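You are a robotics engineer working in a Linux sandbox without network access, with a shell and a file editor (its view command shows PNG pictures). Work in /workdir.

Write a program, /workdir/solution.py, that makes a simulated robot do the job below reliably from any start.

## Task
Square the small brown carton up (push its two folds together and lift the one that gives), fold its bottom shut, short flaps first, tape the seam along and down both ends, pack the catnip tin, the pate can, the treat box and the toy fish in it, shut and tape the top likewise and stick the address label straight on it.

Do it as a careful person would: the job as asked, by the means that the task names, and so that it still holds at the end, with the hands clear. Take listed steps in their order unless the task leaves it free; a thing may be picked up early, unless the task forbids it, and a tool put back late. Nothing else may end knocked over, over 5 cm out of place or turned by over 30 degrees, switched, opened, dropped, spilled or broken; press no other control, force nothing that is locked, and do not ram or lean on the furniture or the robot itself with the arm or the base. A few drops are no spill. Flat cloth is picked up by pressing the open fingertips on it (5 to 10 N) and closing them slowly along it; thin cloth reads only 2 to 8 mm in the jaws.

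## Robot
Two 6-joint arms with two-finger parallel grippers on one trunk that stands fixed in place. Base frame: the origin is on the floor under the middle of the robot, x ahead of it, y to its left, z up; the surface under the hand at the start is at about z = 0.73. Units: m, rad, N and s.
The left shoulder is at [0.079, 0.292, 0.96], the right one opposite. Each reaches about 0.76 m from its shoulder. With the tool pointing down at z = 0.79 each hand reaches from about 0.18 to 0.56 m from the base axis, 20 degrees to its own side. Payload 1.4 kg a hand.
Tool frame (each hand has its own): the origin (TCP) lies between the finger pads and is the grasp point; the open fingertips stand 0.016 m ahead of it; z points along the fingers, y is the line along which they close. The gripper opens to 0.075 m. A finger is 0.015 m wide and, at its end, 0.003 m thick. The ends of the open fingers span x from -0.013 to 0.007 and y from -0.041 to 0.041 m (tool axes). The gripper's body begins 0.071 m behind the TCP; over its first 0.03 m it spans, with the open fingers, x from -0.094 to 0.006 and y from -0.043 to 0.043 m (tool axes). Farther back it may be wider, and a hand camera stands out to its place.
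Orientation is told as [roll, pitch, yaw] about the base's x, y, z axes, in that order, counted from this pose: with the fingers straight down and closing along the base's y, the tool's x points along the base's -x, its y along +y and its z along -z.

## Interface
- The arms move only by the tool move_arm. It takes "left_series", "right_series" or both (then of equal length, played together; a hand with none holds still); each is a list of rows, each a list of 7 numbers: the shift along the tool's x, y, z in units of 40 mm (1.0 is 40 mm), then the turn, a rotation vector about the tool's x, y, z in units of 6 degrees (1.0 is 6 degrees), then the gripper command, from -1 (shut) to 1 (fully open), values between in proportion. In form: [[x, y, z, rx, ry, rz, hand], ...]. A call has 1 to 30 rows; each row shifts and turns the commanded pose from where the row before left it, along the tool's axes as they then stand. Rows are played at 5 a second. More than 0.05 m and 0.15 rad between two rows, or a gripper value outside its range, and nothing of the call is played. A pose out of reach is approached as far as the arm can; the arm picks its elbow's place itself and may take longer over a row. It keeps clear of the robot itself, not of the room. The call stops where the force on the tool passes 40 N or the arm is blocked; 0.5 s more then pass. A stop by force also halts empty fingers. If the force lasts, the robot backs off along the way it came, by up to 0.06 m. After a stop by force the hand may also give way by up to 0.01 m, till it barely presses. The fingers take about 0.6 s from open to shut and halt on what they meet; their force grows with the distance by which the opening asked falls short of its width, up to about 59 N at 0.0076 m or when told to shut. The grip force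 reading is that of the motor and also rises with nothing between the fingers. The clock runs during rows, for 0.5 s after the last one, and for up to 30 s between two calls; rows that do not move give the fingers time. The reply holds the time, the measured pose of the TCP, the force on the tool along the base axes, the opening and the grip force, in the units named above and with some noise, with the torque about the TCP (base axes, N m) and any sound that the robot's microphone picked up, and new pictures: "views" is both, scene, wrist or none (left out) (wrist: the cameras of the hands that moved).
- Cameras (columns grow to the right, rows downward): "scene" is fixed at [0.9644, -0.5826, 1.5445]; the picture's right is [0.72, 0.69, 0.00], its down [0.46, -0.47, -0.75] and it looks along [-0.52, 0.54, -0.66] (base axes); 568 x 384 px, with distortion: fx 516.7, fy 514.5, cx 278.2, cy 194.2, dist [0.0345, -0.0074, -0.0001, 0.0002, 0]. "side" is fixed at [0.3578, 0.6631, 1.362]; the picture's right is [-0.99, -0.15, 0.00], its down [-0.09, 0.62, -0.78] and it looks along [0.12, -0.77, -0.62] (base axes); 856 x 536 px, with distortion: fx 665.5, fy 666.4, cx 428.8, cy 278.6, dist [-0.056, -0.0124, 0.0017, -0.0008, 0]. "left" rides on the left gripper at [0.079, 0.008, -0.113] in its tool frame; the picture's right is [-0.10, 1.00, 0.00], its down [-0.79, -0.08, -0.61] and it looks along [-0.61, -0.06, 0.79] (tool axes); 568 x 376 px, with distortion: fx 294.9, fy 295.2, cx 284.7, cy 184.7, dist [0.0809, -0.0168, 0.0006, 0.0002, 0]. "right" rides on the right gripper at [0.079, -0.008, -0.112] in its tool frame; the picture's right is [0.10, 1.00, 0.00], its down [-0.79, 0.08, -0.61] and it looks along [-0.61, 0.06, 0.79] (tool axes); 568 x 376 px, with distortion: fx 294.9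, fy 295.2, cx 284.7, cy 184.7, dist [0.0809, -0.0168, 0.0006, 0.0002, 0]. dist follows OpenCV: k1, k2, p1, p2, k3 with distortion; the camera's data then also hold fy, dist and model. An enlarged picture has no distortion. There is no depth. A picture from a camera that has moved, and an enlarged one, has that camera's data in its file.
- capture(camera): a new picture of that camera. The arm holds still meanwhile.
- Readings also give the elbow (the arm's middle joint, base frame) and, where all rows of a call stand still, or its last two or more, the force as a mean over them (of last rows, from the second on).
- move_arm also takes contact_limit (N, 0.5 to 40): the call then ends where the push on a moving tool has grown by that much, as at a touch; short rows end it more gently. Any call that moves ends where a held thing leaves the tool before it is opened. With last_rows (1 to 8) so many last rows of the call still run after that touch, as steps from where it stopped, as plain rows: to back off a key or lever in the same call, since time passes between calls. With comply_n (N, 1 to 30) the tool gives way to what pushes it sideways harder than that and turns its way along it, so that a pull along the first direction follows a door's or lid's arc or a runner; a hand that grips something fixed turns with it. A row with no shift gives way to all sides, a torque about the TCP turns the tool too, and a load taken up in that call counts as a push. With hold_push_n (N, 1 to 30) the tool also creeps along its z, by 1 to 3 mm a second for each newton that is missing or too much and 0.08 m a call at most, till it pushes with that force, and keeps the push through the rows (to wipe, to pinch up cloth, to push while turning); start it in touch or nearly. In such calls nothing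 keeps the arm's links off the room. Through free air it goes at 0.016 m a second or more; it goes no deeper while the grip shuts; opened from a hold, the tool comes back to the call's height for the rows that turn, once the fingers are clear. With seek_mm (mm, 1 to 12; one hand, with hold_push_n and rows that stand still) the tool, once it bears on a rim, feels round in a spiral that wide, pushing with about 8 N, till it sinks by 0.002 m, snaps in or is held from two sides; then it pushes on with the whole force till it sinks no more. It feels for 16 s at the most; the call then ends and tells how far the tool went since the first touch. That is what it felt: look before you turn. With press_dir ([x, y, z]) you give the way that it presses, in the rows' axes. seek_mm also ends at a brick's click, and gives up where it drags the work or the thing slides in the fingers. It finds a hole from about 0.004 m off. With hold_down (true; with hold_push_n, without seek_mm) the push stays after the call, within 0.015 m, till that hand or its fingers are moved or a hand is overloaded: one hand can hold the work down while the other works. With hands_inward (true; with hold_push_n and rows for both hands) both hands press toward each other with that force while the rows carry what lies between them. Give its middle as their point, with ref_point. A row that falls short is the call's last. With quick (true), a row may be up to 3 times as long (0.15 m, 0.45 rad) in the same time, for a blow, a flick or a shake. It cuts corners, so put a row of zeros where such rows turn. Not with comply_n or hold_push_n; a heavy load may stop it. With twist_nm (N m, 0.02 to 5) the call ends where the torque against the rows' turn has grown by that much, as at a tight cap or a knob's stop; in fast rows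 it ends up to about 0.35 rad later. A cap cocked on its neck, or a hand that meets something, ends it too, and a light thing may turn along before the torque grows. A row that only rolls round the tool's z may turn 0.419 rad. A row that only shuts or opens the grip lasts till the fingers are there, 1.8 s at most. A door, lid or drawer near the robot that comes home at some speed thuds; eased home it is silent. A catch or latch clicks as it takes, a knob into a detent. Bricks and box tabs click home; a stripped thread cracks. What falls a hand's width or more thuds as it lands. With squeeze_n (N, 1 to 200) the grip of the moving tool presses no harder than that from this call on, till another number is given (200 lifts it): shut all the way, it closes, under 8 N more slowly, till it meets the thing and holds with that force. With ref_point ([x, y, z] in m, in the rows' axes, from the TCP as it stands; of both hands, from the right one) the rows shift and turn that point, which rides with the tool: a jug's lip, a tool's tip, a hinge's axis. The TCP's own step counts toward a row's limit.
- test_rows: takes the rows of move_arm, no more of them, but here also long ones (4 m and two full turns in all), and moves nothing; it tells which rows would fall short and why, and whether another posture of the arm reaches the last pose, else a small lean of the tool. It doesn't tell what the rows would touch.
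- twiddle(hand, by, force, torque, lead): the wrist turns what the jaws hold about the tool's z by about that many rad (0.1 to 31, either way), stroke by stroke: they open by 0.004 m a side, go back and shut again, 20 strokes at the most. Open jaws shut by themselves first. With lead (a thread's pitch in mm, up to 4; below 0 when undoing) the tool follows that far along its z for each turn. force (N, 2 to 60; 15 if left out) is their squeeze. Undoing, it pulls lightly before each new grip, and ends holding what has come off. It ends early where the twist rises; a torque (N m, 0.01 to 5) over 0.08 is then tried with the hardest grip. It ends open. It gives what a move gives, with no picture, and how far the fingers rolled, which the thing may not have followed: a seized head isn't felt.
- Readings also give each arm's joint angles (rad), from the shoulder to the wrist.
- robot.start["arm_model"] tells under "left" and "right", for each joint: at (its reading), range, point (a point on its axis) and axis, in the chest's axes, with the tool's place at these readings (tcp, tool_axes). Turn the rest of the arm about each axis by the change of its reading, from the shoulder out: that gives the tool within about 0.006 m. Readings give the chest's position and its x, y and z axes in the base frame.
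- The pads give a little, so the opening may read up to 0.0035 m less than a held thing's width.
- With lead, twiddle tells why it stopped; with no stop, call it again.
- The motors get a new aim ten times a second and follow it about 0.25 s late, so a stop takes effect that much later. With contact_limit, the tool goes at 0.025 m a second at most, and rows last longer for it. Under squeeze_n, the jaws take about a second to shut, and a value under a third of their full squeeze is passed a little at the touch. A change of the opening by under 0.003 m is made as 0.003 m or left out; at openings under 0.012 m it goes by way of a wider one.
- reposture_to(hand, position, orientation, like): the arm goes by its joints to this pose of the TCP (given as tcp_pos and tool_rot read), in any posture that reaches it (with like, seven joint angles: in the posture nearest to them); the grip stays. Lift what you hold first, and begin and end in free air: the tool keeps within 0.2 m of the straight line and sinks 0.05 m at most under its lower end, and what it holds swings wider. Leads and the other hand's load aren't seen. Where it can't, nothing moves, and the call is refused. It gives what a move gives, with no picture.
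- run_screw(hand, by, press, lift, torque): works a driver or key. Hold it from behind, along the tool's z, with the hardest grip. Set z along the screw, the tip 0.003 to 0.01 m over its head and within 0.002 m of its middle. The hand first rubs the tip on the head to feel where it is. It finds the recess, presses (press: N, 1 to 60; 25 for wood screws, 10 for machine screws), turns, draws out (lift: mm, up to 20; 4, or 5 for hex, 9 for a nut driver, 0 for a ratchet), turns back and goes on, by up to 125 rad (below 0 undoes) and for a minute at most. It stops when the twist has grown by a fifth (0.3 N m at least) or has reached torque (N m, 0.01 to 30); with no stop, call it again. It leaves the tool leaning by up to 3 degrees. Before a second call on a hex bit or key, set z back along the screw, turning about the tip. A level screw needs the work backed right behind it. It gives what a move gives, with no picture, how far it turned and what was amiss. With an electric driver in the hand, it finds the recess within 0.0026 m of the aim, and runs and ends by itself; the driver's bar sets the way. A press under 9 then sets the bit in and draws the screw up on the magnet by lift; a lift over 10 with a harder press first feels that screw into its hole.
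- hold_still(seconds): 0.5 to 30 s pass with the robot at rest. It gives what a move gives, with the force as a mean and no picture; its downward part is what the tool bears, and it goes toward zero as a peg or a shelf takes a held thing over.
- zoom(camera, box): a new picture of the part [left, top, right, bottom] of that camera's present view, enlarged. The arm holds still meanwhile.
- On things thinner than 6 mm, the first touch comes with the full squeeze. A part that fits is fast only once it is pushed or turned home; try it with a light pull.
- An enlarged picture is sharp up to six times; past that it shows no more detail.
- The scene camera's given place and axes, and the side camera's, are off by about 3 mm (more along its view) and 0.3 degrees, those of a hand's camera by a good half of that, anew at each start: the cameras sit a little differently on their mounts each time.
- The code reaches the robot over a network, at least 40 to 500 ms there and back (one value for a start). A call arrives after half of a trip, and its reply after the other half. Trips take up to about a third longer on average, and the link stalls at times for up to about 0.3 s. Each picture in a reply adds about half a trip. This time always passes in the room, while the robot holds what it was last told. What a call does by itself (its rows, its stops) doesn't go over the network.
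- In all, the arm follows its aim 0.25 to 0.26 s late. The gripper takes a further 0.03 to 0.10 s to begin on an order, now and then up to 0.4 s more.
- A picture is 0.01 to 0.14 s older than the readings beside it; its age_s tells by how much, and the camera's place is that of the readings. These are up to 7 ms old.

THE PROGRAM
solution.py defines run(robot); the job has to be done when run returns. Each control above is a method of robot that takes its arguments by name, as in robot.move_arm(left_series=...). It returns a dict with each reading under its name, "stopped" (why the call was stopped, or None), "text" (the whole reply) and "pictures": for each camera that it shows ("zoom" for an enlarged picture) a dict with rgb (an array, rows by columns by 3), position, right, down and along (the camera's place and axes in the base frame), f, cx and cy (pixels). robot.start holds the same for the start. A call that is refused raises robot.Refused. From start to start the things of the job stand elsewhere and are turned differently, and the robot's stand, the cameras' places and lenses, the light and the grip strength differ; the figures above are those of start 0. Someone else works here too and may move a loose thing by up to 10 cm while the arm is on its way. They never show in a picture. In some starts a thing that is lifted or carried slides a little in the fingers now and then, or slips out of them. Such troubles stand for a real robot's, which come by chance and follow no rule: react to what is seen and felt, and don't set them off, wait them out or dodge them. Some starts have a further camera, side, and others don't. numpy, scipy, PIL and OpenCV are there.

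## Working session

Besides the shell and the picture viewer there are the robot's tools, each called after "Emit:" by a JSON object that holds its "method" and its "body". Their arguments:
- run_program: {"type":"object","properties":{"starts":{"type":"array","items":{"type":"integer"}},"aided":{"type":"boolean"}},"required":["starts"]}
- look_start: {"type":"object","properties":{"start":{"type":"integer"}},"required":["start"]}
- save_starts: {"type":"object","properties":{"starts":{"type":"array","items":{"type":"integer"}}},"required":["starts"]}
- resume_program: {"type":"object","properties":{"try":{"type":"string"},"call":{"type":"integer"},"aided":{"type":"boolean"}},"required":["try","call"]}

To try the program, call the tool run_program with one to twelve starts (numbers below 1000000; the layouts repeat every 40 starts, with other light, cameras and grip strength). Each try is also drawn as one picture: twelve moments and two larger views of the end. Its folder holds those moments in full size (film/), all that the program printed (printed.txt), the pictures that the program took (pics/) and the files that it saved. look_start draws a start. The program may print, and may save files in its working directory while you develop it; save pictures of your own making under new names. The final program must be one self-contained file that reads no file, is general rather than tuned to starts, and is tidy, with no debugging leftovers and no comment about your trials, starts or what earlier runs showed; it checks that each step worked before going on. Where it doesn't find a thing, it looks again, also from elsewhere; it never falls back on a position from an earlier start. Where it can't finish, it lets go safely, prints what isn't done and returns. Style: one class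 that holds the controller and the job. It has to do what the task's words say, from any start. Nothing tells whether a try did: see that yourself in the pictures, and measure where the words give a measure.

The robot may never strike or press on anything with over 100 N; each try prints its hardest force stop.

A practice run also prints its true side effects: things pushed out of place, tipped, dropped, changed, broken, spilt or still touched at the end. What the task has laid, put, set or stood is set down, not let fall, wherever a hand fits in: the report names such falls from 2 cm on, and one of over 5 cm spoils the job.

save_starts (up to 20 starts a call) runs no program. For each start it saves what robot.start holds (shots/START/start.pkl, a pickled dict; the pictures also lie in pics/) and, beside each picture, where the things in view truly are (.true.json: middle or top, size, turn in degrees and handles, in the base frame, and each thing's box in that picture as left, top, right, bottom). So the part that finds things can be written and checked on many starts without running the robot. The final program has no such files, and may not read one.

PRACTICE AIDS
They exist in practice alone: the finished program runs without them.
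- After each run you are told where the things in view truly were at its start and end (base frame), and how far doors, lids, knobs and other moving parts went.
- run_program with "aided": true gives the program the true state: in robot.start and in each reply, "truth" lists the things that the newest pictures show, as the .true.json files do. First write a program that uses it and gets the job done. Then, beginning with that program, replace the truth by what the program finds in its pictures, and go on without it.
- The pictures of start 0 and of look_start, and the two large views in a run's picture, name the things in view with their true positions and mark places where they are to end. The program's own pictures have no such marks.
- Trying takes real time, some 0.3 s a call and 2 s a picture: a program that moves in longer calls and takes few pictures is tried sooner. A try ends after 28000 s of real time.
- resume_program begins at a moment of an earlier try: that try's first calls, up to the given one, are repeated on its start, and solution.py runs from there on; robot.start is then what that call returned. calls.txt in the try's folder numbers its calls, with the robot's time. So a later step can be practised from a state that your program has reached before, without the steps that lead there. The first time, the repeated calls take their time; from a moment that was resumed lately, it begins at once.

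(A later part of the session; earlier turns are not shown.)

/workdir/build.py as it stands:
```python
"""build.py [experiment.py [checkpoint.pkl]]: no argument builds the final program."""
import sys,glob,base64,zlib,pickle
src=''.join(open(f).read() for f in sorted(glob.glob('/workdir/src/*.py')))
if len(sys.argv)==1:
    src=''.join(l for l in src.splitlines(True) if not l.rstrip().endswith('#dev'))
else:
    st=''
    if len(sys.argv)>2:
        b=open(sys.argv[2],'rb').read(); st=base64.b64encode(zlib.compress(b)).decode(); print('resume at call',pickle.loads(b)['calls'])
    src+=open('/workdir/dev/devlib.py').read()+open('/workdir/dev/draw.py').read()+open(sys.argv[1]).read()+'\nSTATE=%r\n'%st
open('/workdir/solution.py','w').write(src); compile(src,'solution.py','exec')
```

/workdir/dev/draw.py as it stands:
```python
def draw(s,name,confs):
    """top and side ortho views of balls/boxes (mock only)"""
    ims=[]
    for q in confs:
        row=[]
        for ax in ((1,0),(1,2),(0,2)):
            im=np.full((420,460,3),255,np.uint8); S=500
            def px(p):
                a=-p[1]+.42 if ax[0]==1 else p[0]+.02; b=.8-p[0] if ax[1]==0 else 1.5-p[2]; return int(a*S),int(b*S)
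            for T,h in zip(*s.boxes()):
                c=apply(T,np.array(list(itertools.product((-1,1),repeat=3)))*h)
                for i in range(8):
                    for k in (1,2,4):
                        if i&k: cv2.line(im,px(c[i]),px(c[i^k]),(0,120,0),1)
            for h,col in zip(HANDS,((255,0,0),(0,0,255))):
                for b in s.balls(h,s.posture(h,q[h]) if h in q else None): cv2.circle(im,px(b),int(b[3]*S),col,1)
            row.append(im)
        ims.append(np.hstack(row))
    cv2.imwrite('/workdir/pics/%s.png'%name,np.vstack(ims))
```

```bash
cd /workdir && cat dev/f1.py && wc -l src/*
```

```text
def experiment(s):
    import time; t0=time.time()
    s.watch=(); s.step=getattr(s,'step',0)
    while s.step<min(len(s.steps()),LAST):
        f=s.steps()[s.step][1]; n=f.__name__
        if n=='turn_over': s.end='top'; s.carton_seen=not MOCK
        if MOCK: print(n)
        f(); s.step+=1; s.mark('%d'%s.step); s.note('DONE',n,'real %.0f cpu %.0f'%(time.time()-t0,time.process_time()))
    s.watch=('address label','','red tape gun'); s.snap('done',s.things[CARTON][:3,3],.4)
LAST=99
def noisy(name,mean,sd):
    f=getattr(Packer,name)
    def g(s,*a):
        r=f(s,*a)
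        if MOCK and NOISE:
            e=NOISE*RNG.normal(mean,sd); K=s.things[CARTON]; M=level(*(K[:2,3]+e[:2]/1000),0,np.radians(e[2]))@pose(-K[:3,3]*(1,1,0))
            for k in [n for n in SIZE if s.is_packed(n)]+[CARTON]: s.remember(k,M@s.things[k])
        return r
    setattr(Dev,name,g)
for a in (('drag_flat',(0,0,0),(9,10,4)),('push_folds',(0,-22,0),(5,7,2)),('tip_up',(-10,0,-2),(6,6,3)),('shift_carton',(0,0,0),(5,5,2)),('slide_carton',(0,0,0),(5,5,2)),('roll_over',(-5,0,0),(5,5,3)),
          ('fold_pair',(6,0,-1),(4,4,2)),('crease',(5,0,0),(3,3,2)),('spread_pair',(5,0,0),(4,4,2))): noisy(*a)
   123 src/00_head.py
   303 src/10_geometry.py
    67 src/15_bodies.py
   102 src/20_pictures.py
   232 src/25_matching.py
   167 src/50_control.py
   120 src/55_planning.py
    67 src/60_looking.py
   148 src/65_seeing.py
   238 src/70_goods.py
   575 src/75_carton.py
   163 src/80_tape.py
   105 src/85_label.py
    76 src/90_job.py
  2486 total
```

```bash
cd /workdir && python3 build.py dev/f1.py && cat mockall.sh && time NOISE=1 sh mockall.sh $(seq 0 39) 2>&1 | tail -60
```

```text
#!/bin/sh
# mockall.sh layouts...: problems of the kinematic smoke test
echo "$@" | tr ' ' '\n' | OMP_NUM_THREADS=1 OPENBLAS_NUM_THREADS=1 xargs -P2 -I{} sh -c 'timeout 250 python3 -u mock.py {} > /tmp/mock_{}.txt 2>&1'
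for n in "$@"; do awk -v n=$n '/^[a-z_]+$/{s=$0} /TROUBLE|RANGE|near|room -/{ $1=""; if(!seen[$0]++ && c[s]++<2) print n, s, $0} /^mock ok/{ok=1} END{if(!ok) print n, s, "unfinished"}' /tmp/mock_$n.txt; done | sed 's/np.float64//g; s/ require <.*//' | cut -c1-130
20 tape_end  travel left room -0.0048256439648806555
20 stick_label  near {'arms': -1}
20 stick_label  travel left room -0.006381620100151416
21 tape_end  travel left room -0.006808991114408414
21 tape_end  travel left room -0.0036785855438281855
21 stick_label  near {'arms': 0}
22 tape_end  travel left room -0.0062609293976535335
22 tape_end  travel left room -0.00689093222029262
22 stick_label  near {'arms': 0}
23 tape_end  travel left room -0.008660570534662761
23 tape_end  travel left room -0.0021458052339362217
23 stick_label  near {'arms': 0}
24 tape_end  travel left room -0.008673350768449665
24 tape_end  travel left room -0.0059650758339819775
24 stick_label  near {'arms': 1}
25 tape_end  travel left room -0.006492755401705571
25 tape_end  travel left room -0.006925920887892709
25 stick_label  travel left room -0.027782178494162372
25 stick_label  TROUBLE the left arm finds no free way
26 stick_label  near {'arms': -1}
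27 tape_end  travel left room -0.007530581837084209
27 tape_end  travel left room -0.007310813246304126
27 stick_label  near {'arms': 1}
28 tape_end  travel left room -0.0060199233973583476
28 tape_end  travel left room -0.007086564460428088
28 stick_label  near {'arms': 0}
29 tape_end  travel left room -0.0024480556583086656
29 tape_end  travel left room -0.0058941392195139206
29 stick_label  near {'arms': 0}
30 tape_end  travel left room -0.003544367361350803
30 tape_end  travel left room -0.004785708003097782
30 stick_label  near {'arms': 1}
31 tape_end  travel left room -3.969659368177614e-06
31 tape_end  travel left room -0.0032098986483923703
31 stick_label  TROUBLE the carton stands in the way of the label take_label < lay_label < achieve
31 stick_label  near {'arms': -2}
32 tape_end  travel left room -0.006588751573446371
32 tape_end  travel left room -0.00459021484249721
32 stick_label  near {'arms': 1}
33 tape_end  travel left room -0.00651186858124117
33 tape_end  travel left room -0.005314893675732957
33 stick_label  near {'arms': 1}
34 tape_end  travel left room -0.00524204858975591
34 tape_end  travel left room -0.0029932870066307765
34 stick_label  near {'arms': 1}
35 tape_end  travel left room -0.005649486646650399
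35 tape_end  travel left room -0.005651479698586832
35 stick_label  near {'arms': 0}
36 tape_end  travel left room -0.006449225488174858
36 tape_end  travel left room -0.0059810390762776965
36 stick_label  near {'arms': 0}
37 tape_end  travel left room -0.00781711237857078
37 tape_end  travel left room -0.0038430560252876896
37 stick_label  near {'arms': -1}
38 tape_end  travel left room -0.008333120630091208
38 tape_end  travel left room -0.006148273858149405
38 stick_label  near {'arms': 1}
39 tape_end  travel left room -0.007512668845289977
39 tape_end  travel left room -0.003813148003943192
39 stick_label  near {'arms': 0}
real	8m41.373s
user	16m29.019s
sys	0m2.716s
```

```bash
cd /workdir && cat src/00_head.py src/90_job.py src/85_label.py
```

```text
"""Erect, tape, pack, close and label a small carton with two soft arms.

All places are in a frame fixed to the grid of the cutting mat; it is square to the base frame and
within a few millimetres of it. The grid also calibrates the arms and the cameras.
"""
import contextlib
import itertools
import re

import cv2
import numpy as np
from scipy.optimize import least_squares, nnls
from scipy.spatial.distance import cdist
from scipy.spatial.transform import Rotation

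LEFT, RIGHT = HANDS = ("left", "right")
SIGN = {LEFT: 1.0, RIGHT: -1.0}
OTHER = {LEFT: RIGHT, RIGHT: LEFT}
X, Y, Z = np.eye(3)
DOWN = np.diag([-1.0, 1.0, -1.0])

# Arm. The joints are azimuth, shoulder, elbow, wrist pitch, wrist yaw and roll.
UPPER_ARM, FOREARM, FOREARM_BEND, WRIST = 0.264, 0.25224, 0.24017, 0.074
WRIST_TO_TCP = np.array([0.0439, 0.0, 0.1663])
JOINT_LOW = np.array([-2.5, -1.53, 0.38, -1.5, -1.53, -2.05])
JOINT_HIGH = np.array([2.5, 2.05, 3.05, 1.53, 1.53, 2.05])
JOINT_REACH = np.array([0.5, 0.5, 0.4, 0.27, 0.2, 0.12])
MIRROR = {LEFT: np.ones(6), RIGHT: np.array([-1.0, 1, 1, 1, -1, -1])}
PARKED = np.array([0.32, -0.21, 1.32, 1.33, -0.89, -1.84])  # out of the way, with the camera on the work
EASY_MARGIN, EASY_GAP = 0.2, 0.02
STIFFNESS = np.array([80.0, 80.0, 80.0, 10.0, 10.0, 10.0])
FRICTION = np.array([0.0058, 0.005, 0.0025, 0.0095, 0.012, 0.011])  # rad of lag with no load
FRICTION_PER_NM = np.array([0.002, 0.0019, 0.0023, 0.006, 0.005, 0.005])
SAG = np.array([0.0, -0.0006, 0.0, -0.003, -0.0045, 0.0])
BACKLASH = np.array([0.0031, 0.0015, 0.0012, 0.0013, 0.0008, 0.0012])
FLEX = np.array([0.0007, 0.0007, 0.0006, 0.008, 0.01, 0.01])
TWIST_LIMIT = 0.15  # the readings follow the arm's base error only up to this change of a joint
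TIP, FULL_OPENING = 0.016, 0.075
LINK_RADIUS, LINK_BERTH = 0.042, 0.03
FINGER_BALLS = 0.001 * np.array([
    (-1, 1, 12, 4), (-3, 1, 1, 7), (-2, 4, -18, 8), (-13, 4, -20, 8), (-5, 9, -42, 11), (-26, 8, -47, 11),
    (-7, 19, -66, 14), (-45, 19, -67, 13), (-82, 18, -69, 11)])
BODY_BALLS = 0.001 * np.array([
    (-3, 43, -79, 13), (-3, -43, -79, 13), (-85, 43, -79, 13), (-85, -43, -79, 13), (-8, 0, -83, 15),
    (-80, 0, -92, 19), (-44, 35, -81, 13), (-44, -35, -81, 13),
    (-44, 0, -105, 33), (-44, 0, -138, 32), (-44, 0, -170, 33), (25, 5, -118, 9), (58, 7, -123, 9), (92, 9, -130, 18)])
HAND_BALLS, LINK_BALLS = 2 * len(FINGER_BALLS) + len(BODY_BALLS), 10
STAND = [((0, 0, 0.78), (0.16, 0.45, 0.085)), ((-0.04, 0, 1.2), (0.03, 0.03, 0.35)),  # boxes: middle and half size
         ((0.056, 0.3, 0.9), (0.05, 0.05, 0.13)), ((0.056, -0.3, 0.9), (0.05, 0.05, 0.13))]
SURVEY = np.array([  # postures of the left arm for looking over the bench; the right arm mirrors them
    (-0.5, 0.7, 1.0, 1.4, 0.3, -0.4), (-0.3, 0.9, 0.6, 1.3, -0.5, -0.4), (-0.1, 0.0, 2.3, 0.3, -0.5, 0.5),
    (-0.2, -0.1, 2.4, 0.2, -0.2, 0.3), (-0.1, 0.5, 1.8, 0.1, -0.7, -0.8), (-0.1, 0.7, 1.4, 1.3, -1.1, -1.6),
    (0.3, 0.7, 1.5, 1.3, -1.0, -1.3), (0.2, 0.7, 1.3, 1.4, -0.4, -1.4), (-0.5, 0.9, 0.9, 1.4, 0.5, 1.5),
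    (-0.4, 0.8, 0.9, 1.3, 0.2, 1.8), (-0.7, 0.2, 2.2, 0.6, 0.8, 1.6), (-0.7, 0.0, 2.5, 0.0, 0.5, 1.8)])
LOOKING_RANGE = (-1.0, -0.5, 0.6, 0.2, -1.2, -1.85), (1.0, 1.0, 2.6, 1.35, 1.2, 1.85)

# Bench.
MAT, GRID = 0.732, 0.05
WORK_CENTRE = np.array([0.45, 0.0, 0.85])

# Carton.
CARTON = "carton"
LENGTH, WIDTH, BOARD, FLAP, SLOT = 0.21, 0.15, 0.0035, 0.076, 0.002
LONG_HINGE, SHORT_HINGE = 0.0507, 0.047
FLAT, HALF_OPEN, SQUARE = 0.035, 0.55, np.pi / 2
LONG, SHORT = 0, 1
UPRIGHT, UPTURNED, ON_LONG_WALL, ON_SHORT_WALL = STANCES = range(4)
SPRING_BACK, SETTING = 0.59, 6  # a crease keeps this part of the angle at which it is held for so many seconds
FLAP_SQUEEZE = 25
FOLD_OPENING = {LEFT: 0.0, RIGHT: 0.0093}
FOLD_FORCE = (0.21, 0.35, 0.52, 0.79, 1.05, 1.31, 1.57, 1.83), (18, 15, 12, 9, 7, 6, 5, 4)  # by the walls' angle
# Where the arms like to have the carton for each step: a spot, and headings of its length.
SQUARING_PLACE = (0.44, 0.03), (-1.57, -1.37, -1.77, -2.0)
CREASING_PLACE = (0.4, 0.0), (1.57, 1.37, 1.77)
TAPING_PLACE = (0.4, 0.05), (0.4, 0.55, 0.28)
PACKING_PLACE = (0.41, -0.02), (-0.9, -0.75, -1.05, -0.55)

# Goods, each in a frame at the middle of its foot with x along its length.
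TIN, CAN, BOX, FISH = "catnip tin", "pate can", "treat box", "toy fish"
SIZE = {TIN: (0.048, 0.048, 0.036), CAN: (0.053, 0.053, 0.03), BOX: (0.075, 0.045, 0.032), FISH: (0.074, 0.034, 0.022)}
# Their places along and across the carton leave the short flaps room to be creased. Then come the way that each
# slides up to its neighbour, and the tool's tilt.
STOWAGE = {FISH: (0.053, -0.031, 0, 0.3), BOX: (-0.016, -0.031, 0.013, 0.15),
           TIN: (-0.025, 0.032, 0.003, 0.15), CAN: (0.028, 0.032, -0.011, 0.15)}
PACKING_LEAN, SPREADING = 0.22, (-0.25, -0.55, -0.85, -1.1)
ROUND = TIN, CAN
SOFT_SQUEEZE, HOVER = 10, 0.06

# Tape gun, in a frame at the middle of its handle with x toward the roller and z along the roll's axis.
GUN = "tape gun"
ROLL, ROLLER, ROLLER_RADIUS = np.array([0.13, 0.027, 0]), np.array([0.234, -0.033, 0]), 0.012
GUN_BALANCE, GUN_HEIGHT = np.array([0.108, 0.015, 0]), 0.029
GUN_BALLS = 0.001 * np.array([(-45, 0, 0, 17), (-15, 0, 0, 17), (110, 7, 0, 34), (150, 7, 0, 34), (110, 47, 0, 34),
                              (150, 47, 0, 34), (195, -5, 0, 28), (232, -25, 14, 20), (232, -25, -14, 20)])

# The seam's frame lies on the middle of the closed end. The roller's way is counted from there.
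SEAM = np.array([[1, 0, 0, 0], [0, 1, 0, 0], [0, 0, 1, LONG_HINGE + BOARD / 2], [0, 0, 0, 1]])
SEAM_END = LENGTH / 2 + BOARD
HANDOVER, CORNER, TAPE_RUN = -0.05, SEAM_END + ROLLER_RADIUS * SQUARE / 2, 0.177
ROUND_CORNER = np.array([-0.03, -0.02, -0.008, 0.008, 0.02, 0.028, 0.04])  # stations, and the roller's forces there
ROLLER_PRESS, ROLLER_DRIVE = (5.5, 4.5, 1, 0.3, 2.5, 5.5, 5.5), (0, 0, 0.5, 1.5, 1.5, 1, 0.5)

LABEL, FEEDER, CARD = "address label", "label feeder", "instruction card"
WEIGHT = {TIN: 0.3, CAN: 0.8, BOX: 0.4, FISH: 0.1, GUN: 4.0, LABEL: 0.0}
LABEL_ASIDE, LABEL_DRAW, LABEL_HOLDS = 0.03, 0.045, ((0.043, 0), (0.015, 0), (-0.012, 0))
HELD_BALLS = {GUN: GUN_BALLS, LABEL: np.array([(x, y, -0.01 - x / 3, 0.02) for x in (0, 0.04) for y in (-0.02, 0.02)])}
GRIPPED = {GUN: 0.022, LABEL: 0.0, **{name: size[1] for name, size in SIZE.items()}}
PARTS = {  # boxes that cover a thing: middle and half size
    **{name: [((0, 0, size[2] / 2), np.divide(size, 2))] for name, size in SIZE.items()},
    GUN: [((0.005, 0, 0), (0.065, 0.011, 0.015)), (ROLL, (0.053, 0.053, 0.029)), ((0.218, -0.015, 0), (0.033, 0.03, 0.029))],
    LABEL: [((0, 0, 0), (0.057, 0.038, 0.001))],
    FEEDER: [((0, 0, 0.037), (0.059, 0.06, 0.037))],
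    CARD: [((0.015 + 0.03 * step, 0, 0.03 + 0.06 * step), (0.015, 0.21, 0.03)) for step in range(5)]}
ON_FEEDER = np.array([[1, 0, 0, -0.025], [0, 1, 0, 0], [0, 0, 1, 0.075], [0, 0, 0, 1]])

# Pictures. Colours are ranges of hue and saturation and a least value, once the mat has been given its usual tint.
DIRECTIONS, MAT_TINT = 12, np.array([0.72, 1.0, 0.885])
GLIMPSED, RECOGNISED, CERTAIN = 0.38, 0.46, 0.61
COLOURS = {"board": ((15, 70), (0.15, 0.9), 0), "tape": ((18, 45), (0.52, 1), 0),
           "red": ((-15, 15), (0.4, 1), 0), "orange": ((12, 30), (0.5, 1), 0),
           "cyan": ((173, 200), (0.4, 1), 0), "purple": ((205, 340), (0.1, 1), 0),
           "green": ((55, 142), (0.12, 1), 0), "steel": ((0, 360), (0, 0.2), 60),
           "white": ((0, 360), (0, 0.2), 130), "slate": ((0, 360), (0, 0.22), 0)}

    # ------------------------------------------------------------ the job

    def back_off(self, park=True):
        """Take the hands off what they press or pinch, set down what they carry and park them."""
        def retreat(hand):
            here, boxes = self.here(hand), self.boxes(*self.things)
            ends = [shifted(here @ pose(-back * Z), 0.02 * Z) for back in (0.045, 0.02, 0)]
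            return [here] * 3 + [*self.best(lambda least, T: self.ease(hand, [T], boxes), ends, enough=0)[1]]

        working = [h for h in HANDS if h in self.push or CARTON in self.solids
                   and ball_gaps(self.balls(h), stacked(self.solids[CARTON])).min() < 0.004]
        self.push.clear()
        if working:
            self.opening.update({h: max(self.opening[h], 0.03) for h in working})
            self.move(0.08, **{h: retreat(h) for h in working})
        self.park(*(h for h in HANDS if park and h not in self.carried))
        for hand, (name, _) in list(self.carried.items()):
            if name != LABEL:
                self.put_down(hand, self.things[name])
        self.park(*HANDS * park)
        while self.mislaid:
            name = self.mislaid.pop()
            self.find(name, self.things[name][:3, 3])

    def achieve(self, done, act, tries=6, park=True):
        """Act until a check shows that a step is done."""
        complaint = "repeated tries had no effect"
        for _ in range(tries):
            if done():
                return
            for action in (act, lambda: self.back_off(park)):
                try:
                    action()
                except (RuntimeError, self.robot.Refused) as trouble:
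                    complaint = str(trouble)
                    self.troubled(complaint)  #dev
        require(done(), complaint)

    def put_gun_back(self):
        self.lay_gun(self.gun_home)
        self.park(LEFT)

    def steps(self):
        return (("finding the things", self.survey),
                ("clearing the mat", self.clear_mat),
                ("squaring the carton up", self.square_up),
                ("standing it on end", self.stand_up),
                ("folding the bottom's short flaps", self.fold_short_flaps),
                ("laying the tape gun ready", self.turn_gun),
                ("folding the bottom's long flaps", self.fold_long_flaps),
                ("taping the bottom", self.tape_end),
                ("turning the carton over", self.turn_over),
                ("packing the goods", self.pack),
                ("folding the top's short flaps", self.fold_short_flaps),
                ("folding the top's long flaps", self.fold_long_flaps),
                ("taping the top", self.tape_end),
                ("putting the tape gun back", self.put_gun_back),
                ("sticking the label on", self.stick_label))

    def do_job(self):
        """Take the steps in their order. If one cannot be done, let go, tidy up and say what is left."""
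        for index, (_, step) in enumerate(self.steps()):
            try:
                step()
            except (RuntimeError, self.robot.Refused) as trouble:
                for tidy in [self.back_off] + [self.put_gun_back] * (self.gun_rest is not None):
                    with contextlib.suppress(RuntimeError, self.robot.Refused):
                        tidy()
                print(f"Stopped: {trouble}. Not done: {', '.join(name for name, _ in self.steps()[index:])}.")
                return
        print("The carton is packed, taped and labelled.")


def run(robot):
    Packer(robot).do_job()

    # ------------------------------------------------------------ the label

    def laying_plan(self, hand, skew, flip, least=-np.inf):
        """How easily a hand lays the label on a long flap; its pitch, the place, and how the other hand presses."""
        boxes, helper, styles = self.boxes(LABEL, *SIZE), OTHER[hand], {}
        places = [self.things[CARTON] @ SEAM @ level(0, side * LABEL_ASIDE, 0, yaw) for side in (-1, 1) for yaw in (0, np.pi)]
        self.opening = {h: 0.0 for h in HANDS}

        def rate(floor, pitch, index):
            floor, laid = max(least, floor), places[index] @ label_grasp(skew, pitch, flip)
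            drawn = shifted(laid, 0.015 * Z - LABEL_DRAW * places[index][:3, 0])
            ease = self.ease(hand, [*hovering(shifted(laid, 0.015 * Z)), drawn], boxes, least=floor)
            if ease <= floor:
                return ease
            arms = [self.balls(hand, self.posture(hand, T)) for T in (laid, shifted(laid, 0.018 * Z), drawn)]
            rating, styles[pitch, index] = self.best(
                lambda low, *p: self.ease(helper, dabs(places[index], LABEL_HOLDS[::2], *p)[::3], boxes, arms, max(floor, low)),
                (0.3, 0.5, 0.7, 0.9), np.arange(0, 6.2, 0.3), (0, 0.8, -0.8, 1.6, -1.6), enough=0.7)
            return min(ease, rating)

        ease, (pitch, index) = self.best(rate, (0.45, 0.6), range(4), enough=0.55)
        return ease, pitch, inverse(self.things[CARTON]) @ places[index], styles.get((pitch, index))

    def take_label(self):
        """Pinch the end of the label that overhangs the feeder, and lift it off."""
        if not self.label_waits():
            self.find(FEEDER, self.things[FEEDER][:3, 3])
        label, boxes = self.things[LABEL], self.boxes(LABEL)

        def plan(pitch, skew, flip):
            T = shifted(label @ label_grasp(skew, pitch, flip), -0.003 * Z)
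            return [shifted(T, -0.04 * heading(yaw_of(label) + skew)), T, shifted(T, 0.09 * Z)]

        def rate(least, pitch, skew, flip, hand):
            self.opening[hand] = 0.05
            ease = self.ease(hand, plan(pitch, skew, flip), boxes, least=least)
            return ease if ease <= least else min(ease, self.laying_plan(hand, skew, flip, least)[0])

        ease, (*picks, hand) = self.best(rate, (0.15, 0.3, 0.45, 0.6), (0, 0.3, -0.3, 0.6, -0.6, 0.9, -0.9), (1, -1),
                                         (RIGHT, LEFT), enough=0.5)
        self.note("pick", "label", round(ease, 2), picks, hand)  #dev
        if ease < 0.45 and self.things[CARTON][1, 3] < 0.11:
            self.slide_carton(shifted(self.things[CARTON], (0.14 - self.things[CARTON][1, 3]) * Y))
            raise RuntimeError("the carton stands in the way of the label")
        require(ease > 0, "no arm can take the label")
        self.label_hold = hand, *picks[1:], *self.laying_plan(hand, *picks[1:])[1:]
        self.opening[hand] = 0.05
        before, on, above = plan(*picks)
        self.reach(hand, before, 0.003)
        self.move(0.03, **{hand: on})
        require(np.linalg.norm(self.lag(hand)) < 0.012, "the fingers do not get round the label")
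        self.settle(hand, within=0.003, tries=2)
        self.snap("take", label[:3, 3], .25); self.err("take", hand)  #dev
        self.grip(**{hand: 0.0})
        self.carried[hand] = LABEL, label_grasp(picks[1], 0, picks[2])
        del self.solids[LABEL]
        self.move(0.05, **{hand: above})

    def lay_label(self):
        """Lay the label down from its far end, and hold it there while the finger is drawn from under it."""
        if not self.carried:
            self.see_carton()
            self.take_label()
        self.see_carton()
        hand, skew, flip, pitch, place, style = self.label_hold
        helper, place = OTHER[hand], self.things[CARTON] @ place
        laid = place @ label_grasp(skew, pitch, flip)
        arc = [shifted(laid, 0.1 * place[:3, :3] @ vec(1 - np.cos(slope), 0, np.sin(slope))) for slope in np.linspace(pitch + 0.15, 0, 5)]
        self.note("pick", "lay", pitch, place[:3, 3], style)  #dev
        self.reach(hand, shifted(arc[0], 0.03 * Z), 0.0015)
        self.snap("hang", place[:3, 3], .3)  #dev
        self.move(0.04, **{hand: arc})
        self.snap("laid", place[:3, 3], .3); self.err("laid", hand)  #dev
        holding = dabs(place, LABEL_HOLDS, *style)
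        self.reach(helper, shifted(holding[0], 0.03 * Z))
        self.move(0.05, **{helper: holding[:-1]})
        self.snap("held", place[:3, 3], .3); self.err("held", *HANDS)  #dev
        del self.carried[hand]
        self.opening[hand] = 0.014
        drawn = shifted(laid, 0.003 * Z - LABEL_DRAW * place[:3, 0])
        self.move(0.015, **{hand: [shifted(laid, 0.005 * Z), drawn, shifted(drawn, 0.012 * Z)]})
        self.snap("out", place[:3, 3], .3); self.err("out", hand)  #dev
        self.move(0.06, **{helper: holding[-1]})
        self.things[LABEL], self.label_laid = place, True

    def smooth_label(self):
        """Press all of the label on."""
        place, boxes = self.things[LABEL], self.boxes(CARTON, LABEL, *SIZE)
        spots = list(itertools.product((-0.043, -0.015, 0.015, 0.043), (-0.022, 0.022)))
        self.opening = {h: 0.0 for h in HANDS}
        ease, (*style, hand) = self.best(lambda least, *p: self.ease(p[-1], dabs(place, spots, *p[:-1])[::3], boxes, least=least),
                                         (0.3, 0.5, 0.7), np.arange(0, 6.2, 0.4), (0,), HANDS, enough=0.7)
        require(ease > 0, "no arm can press the label on")
        way = dabs(place, spots, *style)
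        self.reach(hand, shifted(way[0], 0.02 * Z))
        self.move(0.06, **{hand: way})
        self.label_pressed = True

    def stick_label(self):
        self.achieve(lambda: self.label_laid and (self.see_label() or not self.label_waits()), self.lay_label)
        self.achieve(lambda: self.label_pressed, self.smooth_label)
        require(self.see_label(), "the label has come off")
        askew = np.degrees(abs(wrap(yaw_of(self.things[LABEL]) - yaw_of(self.things[CARTON]), np.pi)))
        require(askew < 8, f"the label is {askew:.0f} degrees askew")
```

```bash
cd /workdir && grep -l "mock ok" /tmp/mock_*.txt | wc -l; grep -H "TROUBLE\|RANGE" /tmp/mock_*.txt | cut -c1-200; grep -h "pick label" /tmp/mock_*.txt | cut -c1-80 | tr '\n' ';' | sed 's/np.float64//g'; echo; tail -22 /tmp/mock_25.txt | cut -c1-220
```

```text
40
/tmp/mock_25.txt:  566 TROUBLE the left arm finds no free way require < travel < park < park < back_off < achieve
/tmp/mock_31.txt:  568 TROUBLE the carton stands in the way of the label take_label < lay_label < achieve
  536 pick label 0.6 [0.15, 0.9, 1] right;  544 pick label 0.63 [0.15, 0.6, 1] right;  541 pick label 0.63 [0.15, 0.6, 1] right;  559 pick label 0.9 [0.45, 0.3, -1] right;  526 pick label 0.57 [0.3, 0.3, -1] right;  514 pick label 0.63 [0.15, 0.6, 1] right;  520 pick label 0.64 [0.15, -0.3, -1] right;  595 pick label 0.51 [0.45, 0, 1] right;  531 pick label 0.54 [0.3, 0.9, -1] left;  522 pick label 0.79 [0.3, 0, -1] right;  521 pick label 0.63 [0.15, 0, 1] right;  532 pick label 0.6 [0.15, 0.9, 1] right;  515 pick label 0.63 [0.15, 0, 1] right;  530 pick label 0.64 [0.45, 0, 1] left;  544 pick label 0.53 [0.15, 0.6, 1] right;  523 pick label 0.57 [0.15, 0.6, 1] right;  557 pick label 0.64 [0.15, 0.3, 1] right;  558 pick label 0.53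 [0.15, 0.9, 1] right;  544 pick label 0.51 [0.3, -0.3, 1] left;  577 pick label 0.89 [0.45, 0, -1] right;  532 pick label 0.6 [0.15, 0.9, 1] right;  519 pick label 0.75 [0.3, 0.3, -1] right;  533 pick label 0.63 [0.15, 0.6, 1] right;  535 pick label 0.81 [0.45, 0, 1] left;  532 pick label 0.76 [0.3, 0.9, 1] right;  561 pick label -0.04 [0.15, 0.6, 1] left;  571 pick label 0.6 [0.45, 0.6, -1] right;  530 pick label 0.6 [0.15, 0.9, 1] right;  560 pick label 0.6 [0.15, 0.9, 1] right;  524 pick label 0.76 [0.3, 0.9, 1] right;  549 pick label 0.91 [0.45, 0.6, 1] right;  522 pick label 0.76 [0.3, 0, -1] right;  550 pick label 0.55 [0.45, 0, 1] right;  550 pick label 0.76 [0.3, 0.9, 1] right;  557 pick label 0.63 [0.15, 0.6, 1] right;  576 pick label 0.51 [0.45, 0.3, 1] right;  507 pick label 0.64 [0.15, 0.3, 1] right;  554 pick label 0.64 [0.15, 0.3, 1] right;  531 pick label 0.6 [0.15, -0.3, -1] right;  544 pick label 0.64 [0.15, -0.3, -1] right;  530 pick label 0.7 [0.3, 0.3, -1] right;
  567 travel left room -0.027782178494162372
                      ~~~~~~~~~~~~~~^^
  File "/workdir/solution.py", line 2671, in see_label
    if MOCK: s.see_carton(); return s.things[LABEL][2,3]>.82
             ~~~~~~~~~~~~^^
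  File "/workdir/solution.py", line 2657, in see_carton
    if MOCK: s.park(*[h for h in HANDS if h not in s.carried])
             ~~~~~~^^^^^^^^^^^^^^^^^^^^^^^^^^^^^^^^^^^^^^^^^^^
  File "/workdir/solution.py", line 2641, in park
    Dev.park(s,h)
    ~~~~~~~~^^^^^
  File "/workdir/solution.py", line 1114, in park
    self.travel(hand, PARKED * MIRROR[hand])
    ~~~~~~~~~~~^^^^^^^^^^^^^^^^^^^^^^^^^^^^^
  File "/workdir/solution.py", line 1100, in travel
    require(room > -0.02, f"the {hand} arm finds no free way")
    ~~~~~~~^^^^^^^^^^^^^^^^^^^^^^^^^^^^^^^^^^^^^^^^^^^^^^^^^^^
  File "/workdir/solution.py", line 128, in require
    raise RuntimeError(complaint)
RuntimeError: the left arm finds no free way

mock ok 569 calls 1274 s
```

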